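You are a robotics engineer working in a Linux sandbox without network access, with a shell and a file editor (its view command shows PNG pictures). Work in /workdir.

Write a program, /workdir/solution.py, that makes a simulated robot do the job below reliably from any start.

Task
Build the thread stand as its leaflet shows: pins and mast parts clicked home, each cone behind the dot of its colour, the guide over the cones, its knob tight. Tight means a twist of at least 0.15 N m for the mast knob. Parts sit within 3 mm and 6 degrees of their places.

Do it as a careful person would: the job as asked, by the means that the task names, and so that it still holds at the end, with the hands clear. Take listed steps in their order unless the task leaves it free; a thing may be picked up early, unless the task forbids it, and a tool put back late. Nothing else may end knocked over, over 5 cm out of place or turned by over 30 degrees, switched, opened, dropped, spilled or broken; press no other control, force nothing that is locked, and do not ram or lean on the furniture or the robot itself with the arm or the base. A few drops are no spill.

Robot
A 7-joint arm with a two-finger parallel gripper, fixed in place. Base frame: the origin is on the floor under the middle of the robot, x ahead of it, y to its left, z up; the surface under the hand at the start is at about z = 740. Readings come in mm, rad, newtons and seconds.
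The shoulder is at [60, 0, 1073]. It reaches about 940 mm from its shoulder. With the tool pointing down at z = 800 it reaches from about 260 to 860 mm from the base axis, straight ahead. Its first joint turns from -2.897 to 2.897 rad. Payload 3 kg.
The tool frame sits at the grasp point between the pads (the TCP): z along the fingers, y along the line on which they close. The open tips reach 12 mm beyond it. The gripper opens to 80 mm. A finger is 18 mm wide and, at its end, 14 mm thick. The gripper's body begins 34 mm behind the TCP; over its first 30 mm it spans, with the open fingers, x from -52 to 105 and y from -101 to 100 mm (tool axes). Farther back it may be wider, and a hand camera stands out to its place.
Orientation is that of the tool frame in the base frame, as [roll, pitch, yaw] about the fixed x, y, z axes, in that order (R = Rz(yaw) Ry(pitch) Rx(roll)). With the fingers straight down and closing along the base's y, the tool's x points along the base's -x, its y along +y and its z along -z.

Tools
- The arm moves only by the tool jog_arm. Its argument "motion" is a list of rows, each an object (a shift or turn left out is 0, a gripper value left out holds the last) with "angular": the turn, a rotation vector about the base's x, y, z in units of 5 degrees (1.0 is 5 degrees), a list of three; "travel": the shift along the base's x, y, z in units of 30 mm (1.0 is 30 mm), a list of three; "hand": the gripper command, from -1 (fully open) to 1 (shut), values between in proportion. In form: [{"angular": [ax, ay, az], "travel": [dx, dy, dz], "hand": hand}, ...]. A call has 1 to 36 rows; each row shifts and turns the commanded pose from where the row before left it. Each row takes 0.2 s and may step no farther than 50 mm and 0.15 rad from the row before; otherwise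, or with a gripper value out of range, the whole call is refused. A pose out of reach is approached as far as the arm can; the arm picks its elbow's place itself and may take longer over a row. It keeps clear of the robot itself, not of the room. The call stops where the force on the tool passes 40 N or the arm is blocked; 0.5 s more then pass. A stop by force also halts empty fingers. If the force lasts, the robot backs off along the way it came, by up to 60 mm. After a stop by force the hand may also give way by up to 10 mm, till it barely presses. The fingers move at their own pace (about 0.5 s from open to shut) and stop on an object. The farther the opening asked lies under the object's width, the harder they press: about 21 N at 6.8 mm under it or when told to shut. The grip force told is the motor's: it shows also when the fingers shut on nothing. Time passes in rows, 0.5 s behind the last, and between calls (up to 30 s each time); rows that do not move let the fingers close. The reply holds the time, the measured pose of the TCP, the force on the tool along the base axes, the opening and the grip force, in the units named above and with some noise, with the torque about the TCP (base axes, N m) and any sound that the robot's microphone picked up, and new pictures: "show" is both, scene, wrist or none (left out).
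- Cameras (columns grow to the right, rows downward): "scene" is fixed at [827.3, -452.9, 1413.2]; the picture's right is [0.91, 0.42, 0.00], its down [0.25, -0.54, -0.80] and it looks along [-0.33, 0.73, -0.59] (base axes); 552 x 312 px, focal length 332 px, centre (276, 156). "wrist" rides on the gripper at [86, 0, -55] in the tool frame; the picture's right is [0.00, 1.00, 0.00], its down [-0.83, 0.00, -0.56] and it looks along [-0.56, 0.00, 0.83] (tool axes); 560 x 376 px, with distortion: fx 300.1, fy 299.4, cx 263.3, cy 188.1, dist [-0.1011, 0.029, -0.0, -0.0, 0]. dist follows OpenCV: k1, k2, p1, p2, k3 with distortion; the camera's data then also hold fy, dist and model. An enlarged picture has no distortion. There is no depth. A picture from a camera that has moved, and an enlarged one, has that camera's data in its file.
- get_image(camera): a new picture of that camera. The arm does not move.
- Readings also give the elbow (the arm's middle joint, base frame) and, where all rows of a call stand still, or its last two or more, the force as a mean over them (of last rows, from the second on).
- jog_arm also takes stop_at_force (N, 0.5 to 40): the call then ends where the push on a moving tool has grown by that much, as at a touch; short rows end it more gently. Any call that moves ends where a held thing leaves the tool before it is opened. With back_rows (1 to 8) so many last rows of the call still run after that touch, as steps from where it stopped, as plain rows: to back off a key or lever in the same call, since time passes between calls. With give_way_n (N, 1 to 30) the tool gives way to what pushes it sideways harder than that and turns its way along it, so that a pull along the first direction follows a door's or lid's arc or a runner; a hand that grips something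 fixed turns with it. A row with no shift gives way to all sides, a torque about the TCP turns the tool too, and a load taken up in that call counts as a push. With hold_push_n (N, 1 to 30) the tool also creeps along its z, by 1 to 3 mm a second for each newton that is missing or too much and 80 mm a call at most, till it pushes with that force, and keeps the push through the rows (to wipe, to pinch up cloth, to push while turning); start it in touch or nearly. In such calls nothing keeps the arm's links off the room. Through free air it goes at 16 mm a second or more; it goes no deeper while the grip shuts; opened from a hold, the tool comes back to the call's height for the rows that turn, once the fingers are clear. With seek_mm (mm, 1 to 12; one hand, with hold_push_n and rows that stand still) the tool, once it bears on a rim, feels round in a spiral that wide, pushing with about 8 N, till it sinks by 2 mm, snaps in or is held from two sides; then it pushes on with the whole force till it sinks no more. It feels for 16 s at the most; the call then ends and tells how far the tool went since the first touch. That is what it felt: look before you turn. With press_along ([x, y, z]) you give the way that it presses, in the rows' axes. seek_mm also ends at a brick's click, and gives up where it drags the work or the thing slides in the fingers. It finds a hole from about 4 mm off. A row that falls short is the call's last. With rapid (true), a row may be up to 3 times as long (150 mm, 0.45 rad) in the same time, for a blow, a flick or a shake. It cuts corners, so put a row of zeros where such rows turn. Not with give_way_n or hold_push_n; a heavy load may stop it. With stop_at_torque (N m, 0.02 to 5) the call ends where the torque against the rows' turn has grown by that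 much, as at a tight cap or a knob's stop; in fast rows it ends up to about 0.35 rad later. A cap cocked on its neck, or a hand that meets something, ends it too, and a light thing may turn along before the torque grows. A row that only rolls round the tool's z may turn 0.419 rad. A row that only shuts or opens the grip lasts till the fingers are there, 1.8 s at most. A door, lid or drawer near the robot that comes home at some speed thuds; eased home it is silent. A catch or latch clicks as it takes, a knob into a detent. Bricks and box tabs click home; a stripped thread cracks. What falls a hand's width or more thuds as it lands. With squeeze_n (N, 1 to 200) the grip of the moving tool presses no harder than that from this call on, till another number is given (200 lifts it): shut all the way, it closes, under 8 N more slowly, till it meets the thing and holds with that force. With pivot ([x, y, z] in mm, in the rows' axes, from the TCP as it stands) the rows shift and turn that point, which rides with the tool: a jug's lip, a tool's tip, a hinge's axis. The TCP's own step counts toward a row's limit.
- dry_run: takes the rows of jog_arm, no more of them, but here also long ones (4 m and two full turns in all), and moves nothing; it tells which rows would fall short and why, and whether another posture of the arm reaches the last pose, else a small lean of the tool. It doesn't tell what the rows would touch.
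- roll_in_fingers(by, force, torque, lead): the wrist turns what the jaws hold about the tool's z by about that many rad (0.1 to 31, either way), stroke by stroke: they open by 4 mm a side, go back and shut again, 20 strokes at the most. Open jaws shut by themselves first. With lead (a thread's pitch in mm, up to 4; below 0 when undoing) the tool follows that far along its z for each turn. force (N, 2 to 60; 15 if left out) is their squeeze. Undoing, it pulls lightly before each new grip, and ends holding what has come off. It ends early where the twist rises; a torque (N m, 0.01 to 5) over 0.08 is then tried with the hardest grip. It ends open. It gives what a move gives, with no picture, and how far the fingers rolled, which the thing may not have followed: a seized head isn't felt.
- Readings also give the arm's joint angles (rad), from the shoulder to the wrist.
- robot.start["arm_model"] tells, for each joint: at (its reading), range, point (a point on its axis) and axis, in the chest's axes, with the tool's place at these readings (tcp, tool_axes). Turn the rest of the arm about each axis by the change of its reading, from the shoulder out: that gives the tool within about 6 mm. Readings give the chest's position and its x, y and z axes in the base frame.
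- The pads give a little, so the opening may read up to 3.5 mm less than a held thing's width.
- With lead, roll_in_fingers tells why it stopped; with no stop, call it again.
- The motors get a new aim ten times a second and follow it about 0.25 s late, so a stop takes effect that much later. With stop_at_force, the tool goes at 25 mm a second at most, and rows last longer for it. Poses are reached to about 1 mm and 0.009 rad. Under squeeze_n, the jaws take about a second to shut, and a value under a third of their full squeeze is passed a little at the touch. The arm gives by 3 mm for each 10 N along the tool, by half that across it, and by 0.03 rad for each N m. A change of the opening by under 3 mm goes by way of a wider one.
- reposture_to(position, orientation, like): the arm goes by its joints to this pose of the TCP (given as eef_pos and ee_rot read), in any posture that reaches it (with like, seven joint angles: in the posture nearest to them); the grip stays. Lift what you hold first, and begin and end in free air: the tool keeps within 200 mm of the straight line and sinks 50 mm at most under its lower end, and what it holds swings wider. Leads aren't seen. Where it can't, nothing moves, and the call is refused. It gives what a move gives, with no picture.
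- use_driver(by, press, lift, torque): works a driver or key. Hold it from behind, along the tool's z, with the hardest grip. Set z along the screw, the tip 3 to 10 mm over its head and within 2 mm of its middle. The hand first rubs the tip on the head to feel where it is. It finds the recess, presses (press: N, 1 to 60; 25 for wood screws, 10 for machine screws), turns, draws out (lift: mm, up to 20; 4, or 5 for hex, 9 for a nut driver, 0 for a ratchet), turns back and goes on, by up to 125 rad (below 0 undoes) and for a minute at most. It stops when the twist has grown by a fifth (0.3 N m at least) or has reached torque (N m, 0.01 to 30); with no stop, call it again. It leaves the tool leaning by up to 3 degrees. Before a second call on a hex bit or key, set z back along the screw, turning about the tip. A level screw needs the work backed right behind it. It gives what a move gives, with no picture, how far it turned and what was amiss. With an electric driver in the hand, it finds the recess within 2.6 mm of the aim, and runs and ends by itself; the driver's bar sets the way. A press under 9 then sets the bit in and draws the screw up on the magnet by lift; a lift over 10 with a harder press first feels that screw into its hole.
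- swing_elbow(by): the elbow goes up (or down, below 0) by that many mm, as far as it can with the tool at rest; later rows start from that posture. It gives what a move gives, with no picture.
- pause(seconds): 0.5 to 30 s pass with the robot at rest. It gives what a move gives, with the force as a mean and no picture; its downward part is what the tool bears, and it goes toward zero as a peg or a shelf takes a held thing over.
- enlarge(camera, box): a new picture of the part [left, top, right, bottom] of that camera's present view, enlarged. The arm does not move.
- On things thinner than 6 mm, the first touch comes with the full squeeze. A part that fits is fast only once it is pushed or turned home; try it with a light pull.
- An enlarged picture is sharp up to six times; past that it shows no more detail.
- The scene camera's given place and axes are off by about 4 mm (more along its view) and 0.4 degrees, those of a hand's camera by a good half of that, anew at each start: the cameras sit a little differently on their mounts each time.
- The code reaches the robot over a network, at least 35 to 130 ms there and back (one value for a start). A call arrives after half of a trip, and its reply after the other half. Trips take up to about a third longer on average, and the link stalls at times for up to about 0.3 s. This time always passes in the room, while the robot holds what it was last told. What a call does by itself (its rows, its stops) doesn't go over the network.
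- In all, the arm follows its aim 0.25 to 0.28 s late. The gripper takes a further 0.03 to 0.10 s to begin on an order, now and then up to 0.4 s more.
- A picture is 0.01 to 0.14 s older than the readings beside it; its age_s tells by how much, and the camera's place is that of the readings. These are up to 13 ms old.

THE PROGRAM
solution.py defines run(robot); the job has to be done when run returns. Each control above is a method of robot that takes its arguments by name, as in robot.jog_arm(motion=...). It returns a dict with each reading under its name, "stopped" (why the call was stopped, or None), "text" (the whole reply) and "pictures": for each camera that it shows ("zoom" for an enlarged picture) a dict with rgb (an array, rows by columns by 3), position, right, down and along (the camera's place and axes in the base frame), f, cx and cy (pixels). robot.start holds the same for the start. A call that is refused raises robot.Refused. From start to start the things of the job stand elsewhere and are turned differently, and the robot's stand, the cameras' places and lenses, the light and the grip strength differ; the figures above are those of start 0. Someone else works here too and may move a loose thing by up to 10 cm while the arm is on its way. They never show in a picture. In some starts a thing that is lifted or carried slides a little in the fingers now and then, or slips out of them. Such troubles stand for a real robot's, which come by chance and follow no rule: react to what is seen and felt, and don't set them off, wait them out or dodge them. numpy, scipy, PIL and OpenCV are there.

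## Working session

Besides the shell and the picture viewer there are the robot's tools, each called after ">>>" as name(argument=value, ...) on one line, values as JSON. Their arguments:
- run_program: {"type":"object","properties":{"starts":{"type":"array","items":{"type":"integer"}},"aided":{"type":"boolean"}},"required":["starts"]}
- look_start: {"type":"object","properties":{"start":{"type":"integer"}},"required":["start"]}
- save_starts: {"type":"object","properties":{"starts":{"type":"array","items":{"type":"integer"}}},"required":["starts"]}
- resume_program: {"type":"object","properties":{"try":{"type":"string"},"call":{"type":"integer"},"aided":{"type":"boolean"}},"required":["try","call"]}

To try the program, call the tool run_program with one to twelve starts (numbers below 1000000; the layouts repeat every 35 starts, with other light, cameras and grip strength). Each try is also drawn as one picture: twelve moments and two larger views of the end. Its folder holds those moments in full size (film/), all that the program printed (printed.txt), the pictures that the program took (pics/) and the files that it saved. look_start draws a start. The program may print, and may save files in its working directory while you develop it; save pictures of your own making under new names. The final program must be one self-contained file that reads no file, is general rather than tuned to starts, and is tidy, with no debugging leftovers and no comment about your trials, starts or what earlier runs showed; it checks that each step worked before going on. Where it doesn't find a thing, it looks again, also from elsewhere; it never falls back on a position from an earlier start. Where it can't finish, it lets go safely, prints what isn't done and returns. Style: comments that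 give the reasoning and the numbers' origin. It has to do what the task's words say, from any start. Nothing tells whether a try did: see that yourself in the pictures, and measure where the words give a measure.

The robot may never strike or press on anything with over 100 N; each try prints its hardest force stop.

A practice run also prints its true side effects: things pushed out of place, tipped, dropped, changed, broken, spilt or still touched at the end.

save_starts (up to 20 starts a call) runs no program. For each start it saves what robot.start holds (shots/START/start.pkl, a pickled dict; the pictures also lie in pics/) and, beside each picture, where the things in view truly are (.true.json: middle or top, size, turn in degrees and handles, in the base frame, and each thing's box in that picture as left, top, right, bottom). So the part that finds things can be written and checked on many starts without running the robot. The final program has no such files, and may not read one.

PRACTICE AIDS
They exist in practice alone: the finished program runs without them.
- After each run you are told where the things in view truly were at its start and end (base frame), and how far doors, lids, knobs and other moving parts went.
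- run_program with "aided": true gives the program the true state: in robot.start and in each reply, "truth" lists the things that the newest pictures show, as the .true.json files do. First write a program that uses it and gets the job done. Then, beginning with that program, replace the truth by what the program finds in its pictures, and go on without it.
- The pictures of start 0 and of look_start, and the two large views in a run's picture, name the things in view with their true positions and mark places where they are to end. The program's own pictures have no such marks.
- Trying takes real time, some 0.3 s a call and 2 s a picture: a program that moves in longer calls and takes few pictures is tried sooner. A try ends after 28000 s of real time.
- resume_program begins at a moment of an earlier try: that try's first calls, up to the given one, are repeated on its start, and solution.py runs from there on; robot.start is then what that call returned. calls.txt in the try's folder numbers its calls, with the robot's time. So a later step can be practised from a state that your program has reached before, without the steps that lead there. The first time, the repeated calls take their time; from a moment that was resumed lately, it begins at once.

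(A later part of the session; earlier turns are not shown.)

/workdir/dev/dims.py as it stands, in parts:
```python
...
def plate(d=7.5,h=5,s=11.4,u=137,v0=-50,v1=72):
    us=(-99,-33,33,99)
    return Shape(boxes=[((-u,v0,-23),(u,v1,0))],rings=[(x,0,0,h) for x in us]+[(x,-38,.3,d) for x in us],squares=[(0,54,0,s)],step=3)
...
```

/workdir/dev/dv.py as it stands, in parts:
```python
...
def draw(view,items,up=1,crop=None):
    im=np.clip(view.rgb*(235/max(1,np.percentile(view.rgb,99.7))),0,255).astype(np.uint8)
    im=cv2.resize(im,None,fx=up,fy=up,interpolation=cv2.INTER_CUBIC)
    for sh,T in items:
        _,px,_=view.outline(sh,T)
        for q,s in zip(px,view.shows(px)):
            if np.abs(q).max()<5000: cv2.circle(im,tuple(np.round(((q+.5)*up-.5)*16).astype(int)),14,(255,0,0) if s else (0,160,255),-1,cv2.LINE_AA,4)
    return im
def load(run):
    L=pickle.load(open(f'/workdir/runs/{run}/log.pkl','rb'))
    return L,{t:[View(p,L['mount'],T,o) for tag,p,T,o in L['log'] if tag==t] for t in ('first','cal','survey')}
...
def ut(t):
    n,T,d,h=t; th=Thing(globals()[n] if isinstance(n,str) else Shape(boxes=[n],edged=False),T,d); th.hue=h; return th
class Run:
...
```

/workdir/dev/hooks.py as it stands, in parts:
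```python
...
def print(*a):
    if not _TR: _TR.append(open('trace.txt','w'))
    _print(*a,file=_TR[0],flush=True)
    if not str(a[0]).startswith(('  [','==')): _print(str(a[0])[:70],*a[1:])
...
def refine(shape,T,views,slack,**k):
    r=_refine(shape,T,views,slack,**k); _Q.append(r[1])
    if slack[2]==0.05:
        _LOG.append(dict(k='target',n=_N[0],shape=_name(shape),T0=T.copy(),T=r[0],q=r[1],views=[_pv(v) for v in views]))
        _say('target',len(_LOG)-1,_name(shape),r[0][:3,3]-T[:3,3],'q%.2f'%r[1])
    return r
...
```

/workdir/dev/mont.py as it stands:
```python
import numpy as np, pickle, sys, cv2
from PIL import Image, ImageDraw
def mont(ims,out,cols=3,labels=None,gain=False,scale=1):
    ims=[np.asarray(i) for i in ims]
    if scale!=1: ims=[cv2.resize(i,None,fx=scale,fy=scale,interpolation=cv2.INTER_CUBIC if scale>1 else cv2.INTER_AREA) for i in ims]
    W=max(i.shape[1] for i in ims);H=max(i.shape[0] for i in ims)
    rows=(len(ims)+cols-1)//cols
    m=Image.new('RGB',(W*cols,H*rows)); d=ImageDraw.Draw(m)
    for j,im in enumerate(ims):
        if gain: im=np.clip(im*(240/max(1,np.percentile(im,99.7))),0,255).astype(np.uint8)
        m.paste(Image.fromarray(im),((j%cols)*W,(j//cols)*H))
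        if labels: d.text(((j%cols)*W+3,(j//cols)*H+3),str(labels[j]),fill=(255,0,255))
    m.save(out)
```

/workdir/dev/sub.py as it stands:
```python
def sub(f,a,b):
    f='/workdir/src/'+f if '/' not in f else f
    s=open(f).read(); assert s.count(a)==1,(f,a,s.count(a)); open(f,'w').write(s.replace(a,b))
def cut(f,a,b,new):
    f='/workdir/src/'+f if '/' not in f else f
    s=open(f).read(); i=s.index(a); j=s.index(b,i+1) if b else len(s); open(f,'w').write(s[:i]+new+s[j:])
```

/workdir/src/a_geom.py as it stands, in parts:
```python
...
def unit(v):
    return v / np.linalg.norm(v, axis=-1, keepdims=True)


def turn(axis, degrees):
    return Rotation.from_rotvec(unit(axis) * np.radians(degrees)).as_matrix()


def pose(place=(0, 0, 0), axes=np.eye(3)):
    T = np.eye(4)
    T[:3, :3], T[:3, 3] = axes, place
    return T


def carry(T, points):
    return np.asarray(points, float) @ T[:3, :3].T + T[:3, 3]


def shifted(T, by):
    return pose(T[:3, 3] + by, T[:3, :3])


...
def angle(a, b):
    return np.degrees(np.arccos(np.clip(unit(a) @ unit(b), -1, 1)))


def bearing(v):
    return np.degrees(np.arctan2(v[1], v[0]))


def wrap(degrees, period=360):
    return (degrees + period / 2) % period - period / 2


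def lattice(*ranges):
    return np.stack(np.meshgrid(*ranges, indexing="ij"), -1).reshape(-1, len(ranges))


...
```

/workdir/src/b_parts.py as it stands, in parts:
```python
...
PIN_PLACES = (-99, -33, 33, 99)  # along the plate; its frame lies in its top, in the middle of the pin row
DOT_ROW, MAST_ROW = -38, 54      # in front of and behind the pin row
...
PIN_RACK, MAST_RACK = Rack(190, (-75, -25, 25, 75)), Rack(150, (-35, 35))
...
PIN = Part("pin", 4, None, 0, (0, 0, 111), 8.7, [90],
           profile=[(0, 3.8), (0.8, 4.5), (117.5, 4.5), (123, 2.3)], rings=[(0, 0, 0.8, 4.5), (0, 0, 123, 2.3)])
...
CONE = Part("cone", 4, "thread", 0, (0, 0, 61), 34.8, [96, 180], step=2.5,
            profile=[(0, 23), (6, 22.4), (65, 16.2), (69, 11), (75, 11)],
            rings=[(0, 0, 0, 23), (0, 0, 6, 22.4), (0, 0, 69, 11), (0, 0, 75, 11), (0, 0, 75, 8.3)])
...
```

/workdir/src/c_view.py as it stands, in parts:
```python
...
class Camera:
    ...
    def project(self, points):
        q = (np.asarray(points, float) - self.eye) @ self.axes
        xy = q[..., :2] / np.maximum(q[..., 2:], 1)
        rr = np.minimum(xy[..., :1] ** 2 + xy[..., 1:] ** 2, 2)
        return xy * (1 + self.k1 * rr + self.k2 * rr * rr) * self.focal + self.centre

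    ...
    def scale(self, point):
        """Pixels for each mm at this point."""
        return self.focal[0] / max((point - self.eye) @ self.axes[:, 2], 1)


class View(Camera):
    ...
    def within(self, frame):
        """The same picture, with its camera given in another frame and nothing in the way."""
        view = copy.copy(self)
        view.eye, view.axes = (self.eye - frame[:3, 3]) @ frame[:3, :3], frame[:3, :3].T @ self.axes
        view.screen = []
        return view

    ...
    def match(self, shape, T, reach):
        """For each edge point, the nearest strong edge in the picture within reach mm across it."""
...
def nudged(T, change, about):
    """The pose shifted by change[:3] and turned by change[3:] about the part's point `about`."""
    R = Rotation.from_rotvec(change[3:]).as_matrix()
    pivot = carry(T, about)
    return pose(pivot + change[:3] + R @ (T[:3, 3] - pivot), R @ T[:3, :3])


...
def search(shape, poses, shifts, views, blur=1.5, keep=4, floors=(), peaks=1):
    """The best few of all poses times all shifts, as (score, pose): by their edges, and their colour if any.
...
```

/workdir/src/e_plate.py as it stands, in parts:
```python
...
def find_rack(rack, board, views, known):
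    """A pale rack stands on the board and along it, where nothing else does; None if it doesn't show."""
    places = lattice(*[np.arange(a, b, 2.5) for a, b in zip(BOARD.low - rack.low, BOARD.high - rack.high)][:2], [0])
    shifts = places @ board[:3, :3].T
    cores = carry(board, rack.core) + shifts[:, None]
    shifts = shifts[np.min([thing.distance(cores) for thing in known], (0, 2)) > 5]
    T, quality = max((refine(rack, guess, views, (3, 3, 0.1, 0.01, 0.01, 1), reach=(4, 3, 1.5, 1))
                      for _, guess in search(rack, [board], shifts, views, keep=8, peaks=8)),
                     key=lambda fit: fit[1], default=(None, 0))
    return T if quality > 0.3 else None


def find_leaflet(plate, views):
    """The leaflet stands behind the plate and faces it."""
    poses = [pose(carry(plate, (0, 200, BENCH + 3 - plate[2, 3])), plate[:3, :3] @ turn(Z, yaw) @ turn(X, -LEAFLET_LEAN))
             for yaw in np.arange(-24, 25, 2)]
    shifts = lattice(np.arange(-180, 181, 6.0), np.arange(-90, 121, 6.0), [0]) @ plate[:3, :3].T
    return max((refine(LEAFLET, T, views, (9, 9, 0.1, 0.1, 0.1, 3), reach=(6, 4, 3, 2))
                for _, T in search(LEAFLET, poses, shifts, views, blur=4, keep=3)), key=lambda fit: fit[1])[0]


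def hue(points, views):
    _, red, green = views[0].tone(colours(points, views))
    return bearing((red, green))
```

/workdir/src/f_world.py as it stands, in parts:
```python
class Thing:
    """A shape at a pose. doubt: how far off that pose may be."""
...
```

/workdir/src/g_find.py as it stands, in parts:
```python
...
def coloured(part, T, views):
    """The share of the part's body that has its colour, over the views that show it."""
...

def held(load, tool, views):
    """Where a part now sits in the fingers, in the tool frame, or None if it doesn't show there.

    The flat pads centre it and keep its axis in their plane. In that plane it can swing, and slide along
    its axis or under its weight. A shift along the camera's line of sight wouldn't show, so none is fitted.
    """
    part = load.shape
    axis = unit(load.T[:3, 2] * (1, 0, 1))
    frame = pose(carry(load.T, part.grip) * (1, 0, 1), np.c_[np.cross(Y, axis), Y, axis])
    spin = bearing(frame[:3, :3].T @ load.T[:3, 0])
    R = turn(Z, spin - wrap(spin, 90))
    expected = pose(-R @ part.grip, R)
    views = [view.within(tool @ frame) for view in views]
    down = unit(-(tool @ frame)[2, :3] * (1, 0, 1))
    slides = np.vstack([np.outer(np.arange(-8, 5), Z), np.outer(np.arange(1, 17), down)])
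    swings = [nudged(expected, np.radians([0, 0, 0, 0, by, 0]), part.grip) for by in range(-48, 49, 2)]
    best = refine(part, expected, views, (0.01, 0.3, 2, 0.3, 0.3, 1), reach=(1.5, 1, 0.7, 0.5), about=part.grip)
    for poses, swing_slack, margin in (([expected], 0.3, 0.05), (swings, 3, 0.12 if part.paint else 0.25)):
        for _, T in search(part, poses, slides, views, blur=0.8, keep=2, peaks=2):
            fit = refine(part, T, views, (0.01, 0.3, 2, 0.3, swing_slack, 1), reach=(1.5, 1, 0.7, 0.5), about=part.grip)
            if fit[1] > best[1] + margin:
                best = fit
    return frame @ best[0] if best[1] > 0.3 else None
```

View /workdir/runs/014_start4/film.png

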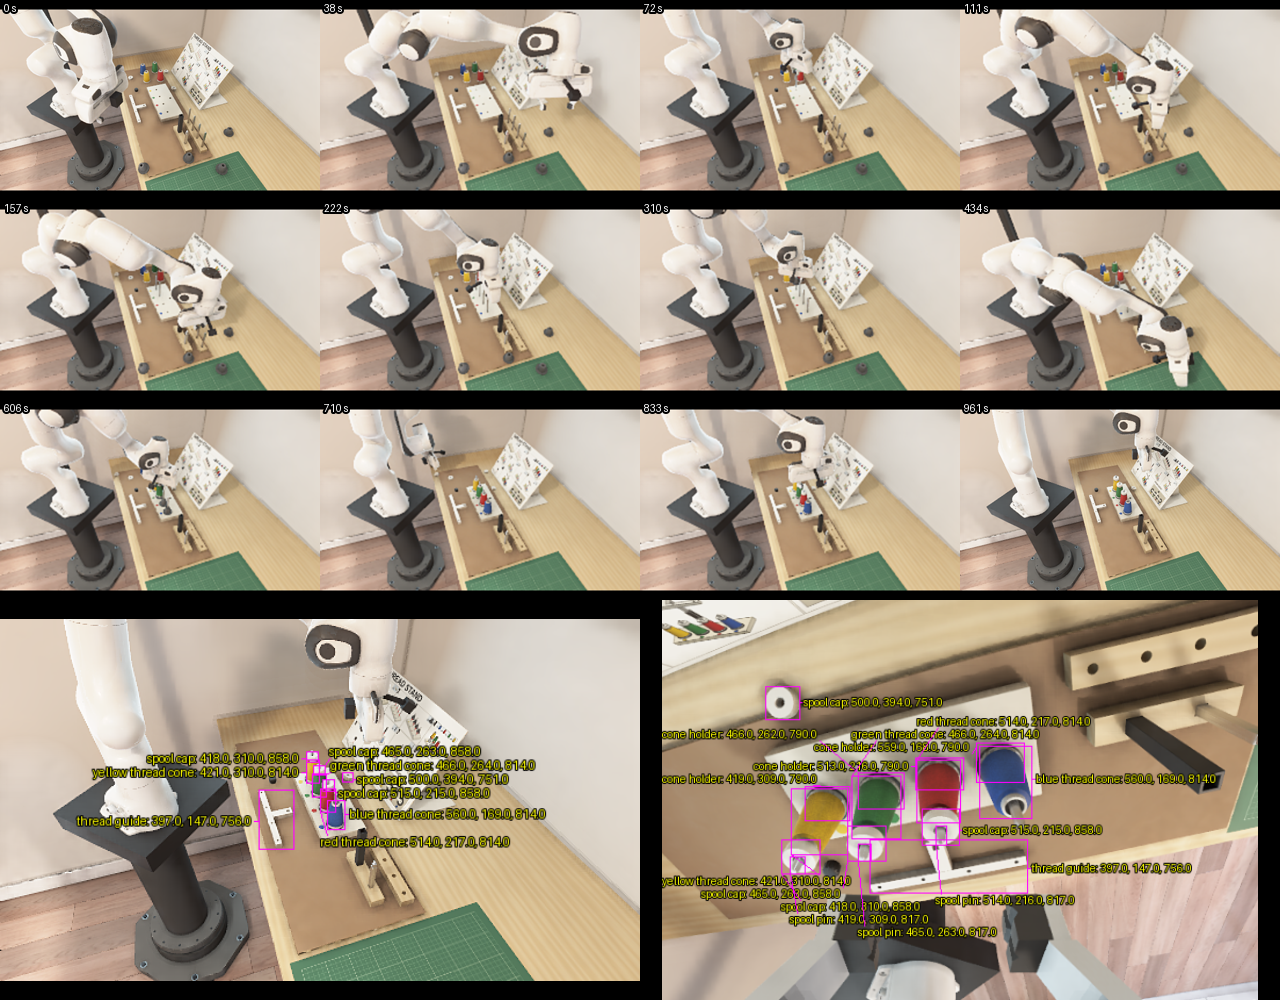

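```bash
cd /workdir && export OMP_NUM_THREADS=1 && cat > /tmp/a.py <<'E'
exec(open('/workdir/dev/dv.py').read())
import re,collections
seen=collections.Counter()
for s in (1,3,5,6,7):
    R=Run(f'014_start{s}')
    for n,tr in R.truth:
        for t in tr:
            if any(k in t['name'] for k in('knob','extension','base')): seen[(t['name'],tuple(t['size']),tuple(t['foot_top_z']),t['tilt'])]+=1
    M=np.linalg.inv(R.plate)@R.frame
    out=[]
    for l in open(f'/workdir/runs/014_start{s}/trace.txt'):
        m=re.search(r'press (\d+) .*foot \[(.*?)\]',l)
        if m:
            p=carry(M,[float(x) for x in m[2].split()]); p[0]-=min((-99,-33,0,33,99),key=lambda x:abs(x-p[0])); p[1]-=54*(p[1]>30)
            out.append('%s:%.1f,%.1f,%.1f'%(m[1],*p))
    print(s,' '.join(out))
for k,v in sorted(seen.items()): print(k,v)
E
python3 /tmp/a.py; sed -n '60,72p;130,146p' runs/014_start5/trace.txt | cut -c1-200; grep -A22 "== guide" runs/014_start5/trace.txt | cut -c1-170 | head -40
```

```text
1 4:0.6,0.1,-6.4 14:0.6,0.7,-17.2 4:0.3,-0.5,-6.1 14:0.3,0.5,-17.5 4:0.7,0.8,-6.7 14:0.9,1.4,-17.4 4:0.7,0.5,-6.8 14:0.6,1.3,-17.7 4:-0.1,0.7,-11.8 16:0.7,0.8,-18.3 4:0.7,0.1,102.6 16:0.6,1.3,96.1 4:0.5,-0.2,196.9 6:0.7,-0.0,190.7 4:0.2,-1.1,211.5
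3 4:0.9,-0.8,-7.8 14:0.6,-0.0,-17.8 4:0.3,-0.7,-6.9 14:-0.0,0.2,-17.6 4:0.2,-0.3,-8.0 14:0.3,0.8,-17.9 4:-0.3,-0.6,-6.2 14:-0.8,0.2,-17.5 4:1.2,0.5,0.1 4:-0.5,0.1,-4.4 16:-0.9,-0.0,-18.3 4:-0.5,-0.7,103.4 16:-0.3,-0.0,97.0 4:-0.2,-0.7,196.8 6:-0.0,-0.4,190.8 4:0.1,-0.9,210.6
5 4:0.5,0.7,-4.1 14:-0.0,2.2,-14.8 4:-0.0,-0.1,-7.2 14:0.2,0.9,-17.4 4:0.4,0.2,-6.3 14:0.8,0.6,-17.6 4:1.0,0.2,-7.3 14:0.7,0.2,-18.1 4:0.3,0.6,-7.4 16:0.7,0.7,-18.6 4:0.8,0.1,107.3 16:0.6,0.7,96.4 4:-0.0,0.1,199.9 6:0.3,0.7,191.2 4:0.8,-0.2,210.6
6 4:-0.3,0.3,-6.3 14:-0.2,1.0,-17.0 4:0.0,0.3,-8.0 14:0.3,1.7,-18.8 4:-0.3,0.7,-6.4 14:0.1,1.7,-17.3 4:-0.7,0.1,-7.0 14:-0.2,0.9,-17.5 4:-0.6,-0.1,-7.9 16:-0.6,0.9,-18.8 4:0.2,0.9,105.1 16:-0.0,2.2,96.0 4:-0.3,0.2,198.7 6:-0.3,1.0,190.4 4:-0.4,1.1,210.3
7 4:-0.3,0.7,-7.3 14:-0.8,2.0,-18.4 4:0.2,1.0,-6.6 14:0.0,1.7,-17.1 4:-0.4,0.7,-7.4 14:-0.2,2.3,-18.0 4:0.2,0.8,-5.5 14:0.2,2.8,-17.1 4:-0.4,0.4,-12.4 16:-0.3,1.4,-18.6 4:0.2,0.4,106.5 16:0.0,1.8,95.0 4:-0.3,-0.2,197.3 6:-0.0,0.4,190.8 4:0.4,0.2,210.4
  [147 186s] locate 46 PIN 1 q0.77 [348.5  73.6 -25.6] d [-0.2  0.  -0. ] tilt 0.0 TRUE [ 1.   0.6 -0.5] 0
  [147 186s] locate 47 PIN 2 q0.78 [348.6  73.7 -25.6] d [ 0.1  0.  -0. ] tilt 0.0 TRUE [ 0.9  0.6 -0.5] 0
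  [147 186s] plan 48 pin roll -63 tilt 0 pitch 0 open 23 0.1s
  [155 196s] held 49 q73/75 foot [ -0.1   0.9 111.3] d [0.1 1.2 0.4] turn 0.2 w0.0 TRUE [ 0.5  0.5 39.7] 0
  [156 196s] ! jog_arm stopped in row 1: the held thing left the tool; the commanded pose is now the measured one  at [788.4  44.2 898.6] F [ 0.  -0.4 -0.2] w 0.0
pin: stopped in row 1: the held thing left the tool; the commanded pose is now the measured one
  [168 214s] discover 50 pin False 1/1 [(349, 74, 35, 0)] [70, 49, 43, 24] 2s
  [168 214s] plan 51 pin roll 128 tilt 0 pitch 0 open 23 0.2s
  [171 221s] locate 52 PIN 1 q0.78 [349.6  75.7 -26.6] d [1.1 0.6 0. ] tilt 0.0 TRUE [-1.3 -0.1  0.5] 0
  [171 221s] plan 53 pin roll 23 tilt 0 pitch 0 open 23 0.2s
  [174 223s] locate 54 PIN 1 q0.74 [349.8  75.5 -26.6] d [ 0.  -0.3  0. ] tilt 0.0 TRUE [-1.3  0.1  0.5] 0
  [174 223s] locate 55 PIN 2 q0.75 [349.7  75.5 -26.6] d [-0.1  0.1  0. ] tilt 0.0 TRUE [-1.2  0.   0.5] 0
  [174 223s] plan 56 pin roll 20 tilt 0 pitch 0 open 23 0.2s
  [323 524s] locate 106 CONE 1 q0.81 [-237.1  -22.6  -25.6] d [-0.3  0.  -0. ] tilt 0.0 TRUE [ 0.9 -0.3 -0.3] 0
  [323 524s] locate 107 CONE 2 q0.80 [-237.   -22.5  -25.6] d [0.2 0.  0. ] tilt 0.0 TRUE [ 0.8 -0.3 -0.3] 0
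  [323 524s] plan 108 cone roll 81 tilt 0 pitch 0 open 49 0.5s
  [335 539s] held 109 q76/77 foot [-0.1 -0.3 60.2] d [ 0.   0.3 -0.5] turn 0.5 w34.8 TRUE [ 0.7 -0.3  0.4] 1
  [336 539s] ! jog_arm stopped in row 8: the held thing left the tool; the commanded pose is now the measured one heard: thud at [344.9 362.2 963.7] F [ 0.5 -0.4 -0.9] w 0.1
cone: stopped in row 8: the held thing left the tool; the commanded pose is now the measured one
  [348 564s] discover 110 cone False 1/1 [(-236, -17, 12, 0)] [68, 31, 0, 0] 1s
  [348 564s] plan 111 cone roll -51 tilt 0 pitch 0 open 49 0.4s
  [351 570s] locate 112 CONE 1 q0.82 [-235.6  -16.8  -25.6] d [ 0.3  0.2 -0. ] tilt 0.0 TRUE [-0.3 -0.4 -0.3] 0
  [351 570s] plan 113 cone roll 37 tilt 0 pitch 0 open 49 0.4s
  [354 574s] locate 114 CONE 1 q0.83 [-235.9  -16.5  -25.6] d [ 0.   0.5 -0. ] tilt 0.0 TRUE [-0.3 -0.8 -0.3] 0
  [354 574s] locate 115 CONE 2 q0.80 [-235.8  -16.6  -25.6] d [ 0.  -0.1  0. ] tilt 0.0 TRUE [-0.3 -0.7 -0.3] 0
  [354 574s] plan 116 cone roll 33 tilt 0 pitch 0 open 49 0.4s
  [362 584s] held 117 q83/83 foot [ 0.   0.2 60.7] d [ 0.2  0.3 -0. ] turn 0.2 w34.4 TRUE [ 0.8 -0.1 -0.1] 0
  [366 589s] held 118 q85/85 foot [ 0.   0.1 60.8] d [ 0.  -0.1  0.1] turn 0.0 w34.4 TRUE [ 0.7 -0.3  0.2] 0
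  [366 589s] target 119 PIN [ 0.1 -0.   0. ] q0.75
  [373 601s] locate 120 CONE 1 q0.87 [-100.8    0.8    2.3] d [-0.3  0.4 -0. ] tilt 0.0 TRUE [-0.2  0.2 -0.2] 0
== guide None cpu 154
  [651 970s] plan 215 guide roll 21 tilt 0 pitch 0 open 35 0.0s
  [654 975s] locate 216 GUIDE 1 q0.82 [  -1.9 -105.4  -25.8] d [-0.6  0.2 -0. ] tilt 0.0 TRUE [0.6 0.4 0.2] 0
  [654 975s] plan 217 guide roll 21 tilt 0 pitch 0 open 35 0.0s
  [657 980s] locate 218 GUIDE 1 q0.80 [  -1.6 -105.   -25.8] d [ 0.5  0.2 -0. ] tilt 0.0 TRUE [0.1 0.2 0.2] 0
  [657 980s] locate 219 GUIDE 2 q0.74 [  -2.1 -105.3  -24.8] d [-0.6  0.   1. ] tilt 0.1 TRUE [ 0.7  0.2 -0.7] 0
  [657 980s] plan 220 guide roll 21 tilt 0 pitch 0 open 35 0.0s
  [669 994s] held 221 q77/79 foot [-8.9  0.2 13.9] d [-0.   0.2  0.4] turn 0.2 w21.1 TRUE [-0.1 -0.6  0.2] 0
  [675 1001s] held 222 q60/60 foot [-8.9  0.1 14.7] d [ 0.  -0.1  0.8] turn 0.1 w21.1 TRUE [-0.4  0.1 -0.6] 0
  [675 1001s] target 223 EXTENSION [0. 0. 0.] q0.00
  [679 1004s] held 224 q62/62 foot [-8.9  0.1 13.9] d [-0.   0.  -0.8] turn 0.0 w21.1 TRUE [-0.4 -0.1  0.8] 0
  [679 1004s] target 225 EXTENSION [0. 0. 0.] q0.00
  [682 1010s] press 4 {}  foot [ -1.8  53.6 198. ] F [ 1.  -0.7 -0.5] 
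  [683 1012s] press 6 {}  foot [ -1.5  54.2 189.3] F [-1.2 -1.3  5.3] 
  [687 1016s] locate 226 GUIDE 1 q0.43 [ -1.5  51.7 188.4] d [-1.1 -0.9 -0. ] tilt 0.0 TRUE [ 1.4  1.2 -0.9] 4
== knob None cpu 156
  [687 1016s] plan 227 knob roll 20 tilt 0 pitch 0 open 37 0.2s
  [690 1022s] locate 228 KNOB 1 q0.70 [-155.5 -112.3  -26. ] d [ 0.9 -0.  -0.3] tilt 3.5
  [690 1022s] plan 229 knob roll -43 tilt 4 pitch 0 open 37 0.2s
  [693 1026s] locate 230 KNOB 1 q0.67 [-155.7 -112.2  -25.7] d [-0.2  0.2  0.3] tilt 0.0
  [693 1026s] locate 231 KNOB 2 q0.61 [-155.8 -112.5  -25.7] d [-0.3 -0.2  0. ] tilt 0.0
  [693 1026s] plan 232 knob roll -40 tilt 0 pitch 0 open 37 0.2s
  [703 1038s] held 233 q50/73 foot [-0.6 -0.3 13.2] d [-1.   0.1 -1.1] turn 4.0 w22.6
```

```bash
cd /workdir && export OMP_NUM_THREADS=1 && cat > /tmp/e.py <<'E'
exec(open('/workdir/dev/sub.py').read())
cut('e_plate.py',"    T, quality = max((refine(rack","def find_leaflet",'''    fits = [refine(rack, guess, views, (3, 3, 0.1, 0.01, 0.01, 1), reach=(4, 3, 1.5, 1))
            for _, guess in search(rack, [board], shifts, views, keep=12, peaks=12)]
    # The long rack laid over the short one fits but for one end, which then isn't pale.
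    T, quality = max(fits, key=lambda fit: fit[1] * coloured(rack, fit[0], views) ** 3, default=(None, 0))
    return T if quality > 0.3 else None


''')
sub('g_find.py',"] < 0] = floor.T[2, 3]".replace("] < 0]",") < 0]"),") < 0] = floor.T[2, 3] + floor.shape.height")
cut('g_find.py',"def held(",None,'''def telling(part, T, views, way):
    """The evidence for a pose from those edges alone that a slide along the way moves: its ends, not its sides."""
    total = 0.0
    for view in views:
        points, found, normals, strength = view.match(part, T, 0.7)
        pixels = view.project(carry(T, points))
        across = (unit(view.project(carry(T, points) + way) - pixels) * normals).sum(1)
        error = ((found - pixels) * normals).sum(1) / view.scale(carry(T, part.middle))
        total += across ** 2 @ (strength / (1 + (error / 0.6) ** 4) - 0.5)
    return total


def held(load, tool, views):
    """Where a part now sits in the fingers, in the tool frame, or None if it doesn't show there.

    The flat pads centre it and keep its axis in their plane. In that plane it can swing, and slide along
    its axis or under its weight. A shift along the camera's line of sight wouldn't show, so none is fitted.
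    """
    part = load.shape
    axis = unit(load.T[:3, 2] * (1, 0, 1))
    frame = pose(carry(load.T, part.grip) * (1, 0, 1), np.c_[np.cross(Y, axis), Y, axis])
    spin = bearing(frame[:3, :3].T @ load.T[:3, 0])
    R = turn(Z, spin - wrap(spin, 90))
    views = [view.within(tool @ frame) for view in views]

    def fit(T, slide, swing=0.3):
        return refine(part, T, views, (0.01, 0.3, slide, 0.3, swing, 1), reach=(1.5, 1, 0.7, 0.5), about=part.grip)

    before = fit(pose(-R @ part.grip, R), 0.01)[0]
    down = unit(-(tool @ frame)[2, :3] * (1, 0, 1))
    slides = [(way, by) for way in (Z, down) for by in np.arange(0, 14 if way is Z else 34, 0.7)]
    # Most often it hasn't moved: a slide has to win by two edge points.
    way, by = max(slides, key=lambda slide: telling(part, shifted(before, slide[0] * slide[1]), views, slide[0])
                  - min(slide[1], 2))
    best = fit(shifted(before, way * by), 1)
    swings = [nudged(before, np.radians([0, 0, 0, 0, by, 0]), part.grip) for by in range(-48, 49, 2)]
    for _, T in search(part, swings, np.outer(np.arange(-3, 21), down), views, blur=0.8, keep=2, peaks=2):
        swung = fit(T, 2, 3)
        # Faint steel fits a slight swing about as well as none.
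        if swung[1] > best[1] + (0.12 if part.paint else 0.25):
            best = swung
    return frame @ best[0] if best[1] > 0.3 else None


''')
E
python3 /tmp/e.py; cat > /tmp/h3.py <<'E'
exec(open('/workdir/dev/dv.py').read())
for d in sorted(glob.glob('/workdir/runs/'+sys.argv[1])):
    name=d.split('/')[-1]
    if not os.path.exists(d+'/log.pkl'): continue
    R=Run(name); errs={}; cur=None; t0=time.time(); n=0
    for i,e in enumerate(R.log):
        if e['k']=='plan': cur=None
        if e['k']!='held': continue
        sh=globals()[e['shape']]; t=e.get('true'); n+=1
        if cur is None: cur=e['T0']
        U=held(Thing(sh,cur),e['tool'],R.views(i))
        est=cur if U is None else U
        true=carry(np.linalg.inv(e['tool']),t['centre']) if t else carry(e['T0'] if e['T'] is None else e['T'],sh.middle)
        err=true-carry(est,sh.middle); errs.setdefault(e['shape'],[]).append(err)
        a=angle(est[:3,2],cur[:3,2])
        if np.linalg.norm(err)>2.6 or U is None or a>2 or np.linalg.norm(est[:3,3]-cur[:3,3])>2.6: print(name,i,e['shape'],'moved',(est[:3,3]-cur[:3,3]).round(1),'err' if t else 'vs old',err.round(1),'turn %.0f'%a,'NONE' if U is None else '')
        cur=est
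    print(name,'%.1fs each'%((time.time()-t0)/max(n,1)),{k:np.abs(v).max(0).round(1).tolist() for k,v in errs.items()})
E
(python3 /tmp/h3.py '014_start[1359]' > /tmp/o1.txt 2>&1 &  python3 /tmp/h3.py '014_start[467]' > /tmp/o2.txt 2>&1; python3 /tmp/h3.py '013_start[45]' >> /tmp/o2.txt 2>&1; wait); cat /tmp/o1.txt /tmp/o2.txt | cut -c1-260
```

```text
014_start1 0.3s each {'PIN': [0.9, 0.9, 0.8], 'HOLDER': [0.8, 1.0, 1.1], 'CONE': [0.8, 0.6, 0.7], 'CAP': [0.6, 0.4, 1.1], 'MAST': [0.1, 0.0, 0.2], 'EXTENSION': [0.1, 0.1, 0.0], 'GUIDE': [0.3, 0.7, 0.7], 'KNOB': [0.0, 0.1, 0.1]}
014_start3 182 CAP moved [-1.4 -0.1  1.3] err [ 1.7  0.3 -2.2] turn 0 
014_start3 193 MAST moved [-0.8  0.3  0.1] err [ 1.9  0.3 -2.6] turn 0 
014_start3 0.3s each {'PIN': [0.9, 1.3, 1.1], 'HOLDER': [0.9, 1.0, 1.2], 'CONE': [1.1, 0.6, 1.4], 'CAP': [1.7, 0.9, 2.2], 'MAST': [1.9, 1.2, 2.6], 'EXTENSION': [0.1, 0.1, 0.3], 'GUIDE': [0.8, 0.5, 0.8], 'KNOB': [0.0, 0.0, 0.0]}
014_start5 12 PIN moved [-0.1 -0.8 18.1] err [0.4 0.3 1. ] turn 1 
014_start5 49 PIN moved [ 0.1  1.1 22.4] err [ 0.5  0.5 17.7] turn 0 
014_start5 233 KNOB moved [-1.   0.2 -1.1] vs old [-0.  -0.1  0. ] turn 4 
014_start5 0.3s each {'PIN': [1.0, 0.7, 17.7], 'HOLDER': [0.9, 0.5, 1.2], 'CONE': [1.4, 1.3, 0.7], 'CAP': [0.7, 0.8, 0.8], 'MAST': [0.0, 0.0, 0.1], 'EXTENSION': [0.1, 0.1, 0.4], 'GUIDE': [0.4, 0.7, 0.8], 'KNOB': [0.0, 0.1, 0.0]}
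014_start9 13 PIN moved [-0.4  0.4 25.3] err [ -1.1  -0.9 -25.9] turn 0 
014_start9 15 PIN moved [-0.3  0.2 -0.1] err [ -0.7  -0.5 -25.5] turn 0 
014_start9 36 PIN moved [ 0.2 -0.2 20.1] err [-1.2  0.3 -0.2] turn 0 
014_start9 37 PIN moved [0. 0. 0.] err [ -2.2 -10.1  -0.3] turn 0 NONE
014_start9 39 PIN moved [0. 0. 0.] err [ -3.4 -10.8 -14.5] turn 0 NONE
014_start9 41 PIN moved [0.1 0.1 4.3] err [ -5.4   0.3 -21.5] turn 0 
014_start9 43 PIN moved [0. 0. 0.] err [ -4.8  -0.1 -21.6] turn 0 NONE
014_start9 45 PIN moved [-17.8  -0.5  10. ] err [  4.5  -0.3 -36.3] turn 8 
014_start9 47 PIN moved [ 1.5 -0.3 -9.2] err [  2.9   0.1 -26.7] turn 0 
014_start9 49 PIN moved [ 1.6 -0.2 -9.2] err [  3.3  -0.2 -19.7] turn 0 
014_start9 51 PIN moved [-0.1 -0.4  0.2] err [  3.6   0.1 -19.6] turn 0 
014_start9 53 PIN moved [-0.2  0.4  3.7] err [  5.2   0.7 -25.8] turn 0 
014_start9 55 PIN moved [-0.2 -0.3  0.5] err [  4.9   0.4 -26.3] turn 0 
014_start9 57 PIN moved [-0.8  1.6 10.2] err [  8.5   0.1 -39.7] turn 1 
014_start9 59 PIN moved [ 0.  -0.2 -0.7] err [  8.5  -0.  -38.7] turn 0 
014_start9 61 PIN moved [-1.1 -1.9 10.9] err [ 11.2   0.7 -52.9] turn 1 
014_start9 63 PIN moved [ 0.1  2.2 -0. ] err [ 11.2  -0.5 -52.8] turn 1 
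014_start9 0.4s each {'PIN': [11.2, 10.8, 52.9]}
014_start4 0.3s each {'PIN': [0.8, 0.9, 0.8], 'HOLDER': [0.8, 0.9, 1.0], 'CONE': [1.0, 1.3, 0.8], 'CAP': [1.2, 0.5, 1.3]}
014_start6 0.3s each {'PIN': [1.0, 1.0, 1.3], 'HOLDER': [0.7, 0.7, 1.0], 'CONE': [1.0, 0.8, 0.6], 'CAP': [0.6, 0.8, 1.2], 'MAST': [0.1, 0.0, 0.0], 'EXTENSION': [0.3, 0.0, 0.6], 'GUIDE': [0.6, 0.3, 0.6], 'KNOB': [0.0, 0.1, 0.0]}
014_start7 48 PIN moved [-0.8  1.4 15.3] vs old [ 0.1 -0.   0. ] turn 0 
014_start7 131 CONE moved [-0.1 -0.5  3.1] err [-0.7  0.5  0.5] turn 0 
014_start7 216 KNOB moved [-0.   0.4 -2.6] vs old [-0. -0.  0.] turn 0 
014_start7 0.3s each {'PIN': [0.5, 0.8, 0.5], 'HOLDER': [1.0, 1.2, 1.0], 'CONE': [0.7, 0.9, 0.7], 'CAP': [1.6, 1.0, 1.5], 'MAST': [0.3, 0.0, 0.3], 'EXTENSION': [0.0, 0.1, 0.1], 'GUIDE': [0.9, 0.7, 0.6], 'KNOB': [0.0, 0.3, 0.0]}
013_start4 37 PIN moved [-0.1  0.   0.3] vs old [-5.  -0.1  1.7] turn 0 
013_start4 39 PIN moved [-0.2 -0.2 -0.1] vs old [-4.6  0.1  1.7] turn 0 
013_start4 41 PIN moved [-0.2  0.5 -0.4] vs old [-4.6 -0.1  1.8] turn 0 
013_start4 43 PIN moved [0.1 0.  0.2] vs old [-4.4 -0.1  1.8] turn 0 
013_start4 45 PIN moved [-0.2 -0.6 -1.6] vs old [-4.4 -0.   4. ] turn 0 
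013_start4 47 PIN moved [0.5 0.3 0.4] vs old [-4.7 -0.1  4.1] turn 0 
013_start4 49 PIN moved [-1.1  0.8 -2.4] vs old [-4.1 -0.   6.9] turn 1 
013_start4 51 PIN moved [ 0.2 -0.2 -0. ] vs old [-4.2 -0.1  7.6] turn 0 
013_start4 53 PIN moved [-0.9  0.1 -0.1] vs old [-4.4 -0.   7.8] turn 0 
013_start4 55 PIN moved [ 0.2 -0.5  0. ] vs old [-4.4 -0.   7.9] turn 0 
013_start4 57 PIN moved [-0.9  0.4 -0.4] vs old [-4.5  0.   8.1] turn 0 
013_start4 59 PIN moved [ 0.1 -0.2 -0.1] vs old [-4.6 -0.1  8.2] turn 0 
013_start4 61 PIN moved [-0.9  0.3 -0.6] vs old [-4.7 -0.   8.2] turn 1 
013_start4 63 PIN moved [ 0.1 -0.3 -0. ] vs old [-4.7 -0.   8.1] turn 0 
013_start4 0.4s each {'PIN': [5.0, 0.1, 8.2]}
013_start5 237 KNOB moved [ 0.  -0.5 -3.2] vs old [-6.9  0.2  6.1] turn 0 
013_start5 238 KNOB moved [-0.4 -0.4  0.6] vs old [-5.3  0.1  5.1] turn 0 
013_start5 240 KNOB moved [-0.   0.2 -0.5] vs old [-5.3  0.   5.1] turn 0 
013_start5 242 KNOB moved [ 0.  -0.4  0.1] vs old [-5.   0.1  5. ] turn 0 
013_start5 244 KNOB moved [-0.   0.2 -0.2] vs old [-5.2  0.1  5. ] turn 0 
013_start5 0.3s each {'PIN': [0.3, 0.0, 0.2], 'HOLDER': [0.8, 0.2, 1.3], 'CONE': [0.7, 0.0, 0.8], 'CAP': [1.3, 0.2, 1.5], 'MAST': [0.3, 0.0, 0.3], 'EXTENSION': [0.6, 0.0, 0.7], 'GUIDE': [0.3, 0.7, 0.6], 'KNOB': [6.9, 0.2, 6.1]}
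```

```bash
cd /workdir && export OMP_NUM_THREADS=1 && cat > /tmp/a.py <<'E'
exec(open('/workdir/dev/dv.py').read())
qs={}
for d in sorted(glob.glob('/workdir/runs/01[34]*')):
    name=d.split('/')[-1]
    if not os.path.exists(d+'/log.pkl'): continue
    R=Run(name); last=None
    for e in R.log:
        if e['k']=='held': last=e['shape']
        if e['k']=='target' and name[:3]=='014': qs.setdefault(last,[]).append(e['q'])
    vs=R.views(0); th=[ut(t) for t in R.things]
    board=th[1]; plate=th[2]; known=[plate]+[t for t in th if t.doubt==8]
    for v in vs: v.screen=[]
    out=[]
    for rack in (PIN_RACK,MAST_RACK):
        T=find_rack(rack,board.T,vs,known); known.append(Thing(rack,T)); out.append((carry(np.linalg.inv(board.T),T[:3,3]).round(),round(coloured(rack,T,vs),2)))
    dots=[hue(carry(plate.T, lattice(x + np.arange(-3, 4), [DOT_ROW], [0])), vs) for x in PIN_PLACES]
    cones=[hue(carry(t[1],CONE.core),vs) for t in R.log[1]['found']]
    print(name,out,np.round(dots),[round(min((wrap(c-d) for d in dots),key=abs)) for c in cones])
for k,v in qs.items(): print(k,np.round(np.percentile(v,[0,5,20,50]),2))
E
python3 /tmp/a.py | cut -c1-200
```

```text
013_start1 [(array([275., 118.,  -0.]), np.float64(0.82)), (array([275.,  53.,   0.]), np.float64(0.71))] [  39.   98.  -42. -173.] [1, -1, -1, 0]
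013_start4 [(array([274., 118.,  -0.]), np.float64(0.91)), (array([275.,  53.,   0.]), np.float64(0.78))] [  39.   95.  -44. -165.] [-5, -2, 1, -4]
013_start5 [(array([273., 117.,  -0.]), np.float64(0.83)), (array([273.,  52.,   0.]), np.float64(0.76))] [  38.  100.  -45. -171.] [-2, 3, -1, -4]
013_start7 [(array([275., 118.,  -0.]), np.float64(0.83)), (array([275.,  53.,   0.]), np.float64(0.81))] [  40.  100.  -45. -171.] [1, -3, 1, -5]
013_start9 [(array([272., 118.,  -0.]), np.float64(0.79)), (array([272.,  53.,   0.]), np.float64(0.72))] [  39.   98.  -43. -165.] [-2, -1, -1, -4]
014_start1 [(array([274., 117.,  -0.]), np.float64(0.78)), (array([275.,  53.,   0.]), np.float64(0.7))] [  38.   99.  -44. -173.] [5, -3, 1, -1]
014_start11 [(array([274., 117.,  -0.]), np.float64(0.68)), (array([274.,  53.,   0.]), np.float64(0.71))] [  39.   96.  -46. -167.] [0, 0, 0, -5]
014_start3 [(array([274., 117.,  -0.]), np.float64(0.7)), (array([274.,  53.,   0.]), np.float64(0.76))] [  39.   99.  -44. -169.] [-4, 2, 1, -5]
014_start4 [(array([274., 118.,  -0.]), np.float64(0.9)), (array([274.,  53.,   0.]), np.float64(0.77))] [  39.   96.  -43. -164.] [-4, -2, 0, -3]
014_start5 [(array([275., 117.,  -0.]), np.float64(0.85)), (array([275.,  53.,   0.]), np.float64(0.76))] [  39.  101.  -45. -171.] [1, -4, 0, -3]
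014_start6 [(array([275., 118.,   0.]), np.float64(0.74)), (array([274.,  53.,   0.]), np.float64(0.78))] [  38.   99.  -47. -168.] [-1, -4, 2, -7]
014_start7 [(array([275., 118.,  -0.]), np.float64(0.79)), (array([275.,  53.,   0.]), np.float64(0.76))] [  39.  100.  -44. -170.] [-3, 2, 0, -5]
014_start9 [(array([273., 117.,  -0.]), np.float64(0.8)), (array([274.,  53.,   0.]), np.float64(0.71))] [  39.   98.  -43. -166.] [-3, 1, -1, -4]
PIN [0.26 0.54 0.59 0.67]
HOLDER [0.52 0.56 0.65 0.72]
CONE [0.19 0.51 0.6  0.66]
CAP [0.   0.41 0.65 0.71]
MAST [0.6  0.6  0.65 0.68]
EXTENSION [0.73 0.73 0.77 0.81]
GUIDE [0. 0. 0. 0.]
KNOB [0.   0.   0.   0.28]
```

```bash
cd /workdir && export OMP_NUM_THREADS=1 && cat > /tmp/a.py <<'E'
exec(open('/workdir/dev/dv.py').read())
ims=[]
for name,i in (('014_start9',13),('014_start9',36),('014_start5',12),('014_start7',48),('014_start1',13),('014_start4',13)):
    R=Run(name); e=R.log[i]; vs=[v.within(e['tool']) for v in R.views(i)]
    T=e['T0']; T=refine(PIN,T,vs,(0.01,.3,.01,.3,.3,1),reach=(1.5,1,.7,.5),about=PIN.grip)[0]; w=T[:3,2]*-1
    print(name,i,np.array([telling(PIN,shifted(T,w*s),vs,w) for s in np.arange(-3,30,1.)]).round().astype(int))
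    if len(ims)<4: ims+=[draw(vs[0],[(PIN,T)],2)[380:752,300:800]]
mont(ims,'/workdir/pics/a.png',2,['']*4)
E
python3 /tmp/a.py
```

```text
014_start9 13 [-2  0 -5 -2 -4 -4 -4 -4 -3 -3 -4 -5 -4 -3 -3 -4 -3 -4 -3 -3 -2 -3 -2 -2  1  0  0  0  1  1  0 -1 -5]
014_start9 36 [-4 -5 -5 -5 -5 -5 -4 -4 -5 -4 -5 -5 -5 -5 -2 -4 -4 -4 -4 -5 -1 -2  0  5  2  2  0 -1 -2 -2 -2 -2 -2]
014_start5 12 [-6 -6 -5 -6 -6 -5 -6 -6 -6 -6 -6 -6 -6 -6 -6 -5 -4 -4 -4 -1 -2  4  3 -1  1  0  0 -1 -1 -3 -2 -3 -3]
014_start7 48 [-7 -7 -7 -7 -7 -7 -7 -7 -7 -7 -5 -5 -5 -1 -5 -3 -1 -3  3 -2 -3  0 -2  0 -1  0 -2 -3 -4 -5 -3 -3 -5]
014_start1 13 [-6 -2 -2  5  1 -4 -3 -5 -6 -4 -3 -2 -1 -1 -5 -6 -5 -4 -2 -1  1 -1 -3 -3 -3 -3 -2 -1 -1 -1 -3  1  1]
014_start4 13 [-6 -1  0  6 -1 -3 -6 -7 -8 -7 -7 -6 -6 -4 -2 -2 -3 -4 -5 -5 -4 -4 -3 -2 -2 -4 -4 -3 -3 -3 -2 -1 -3]
```

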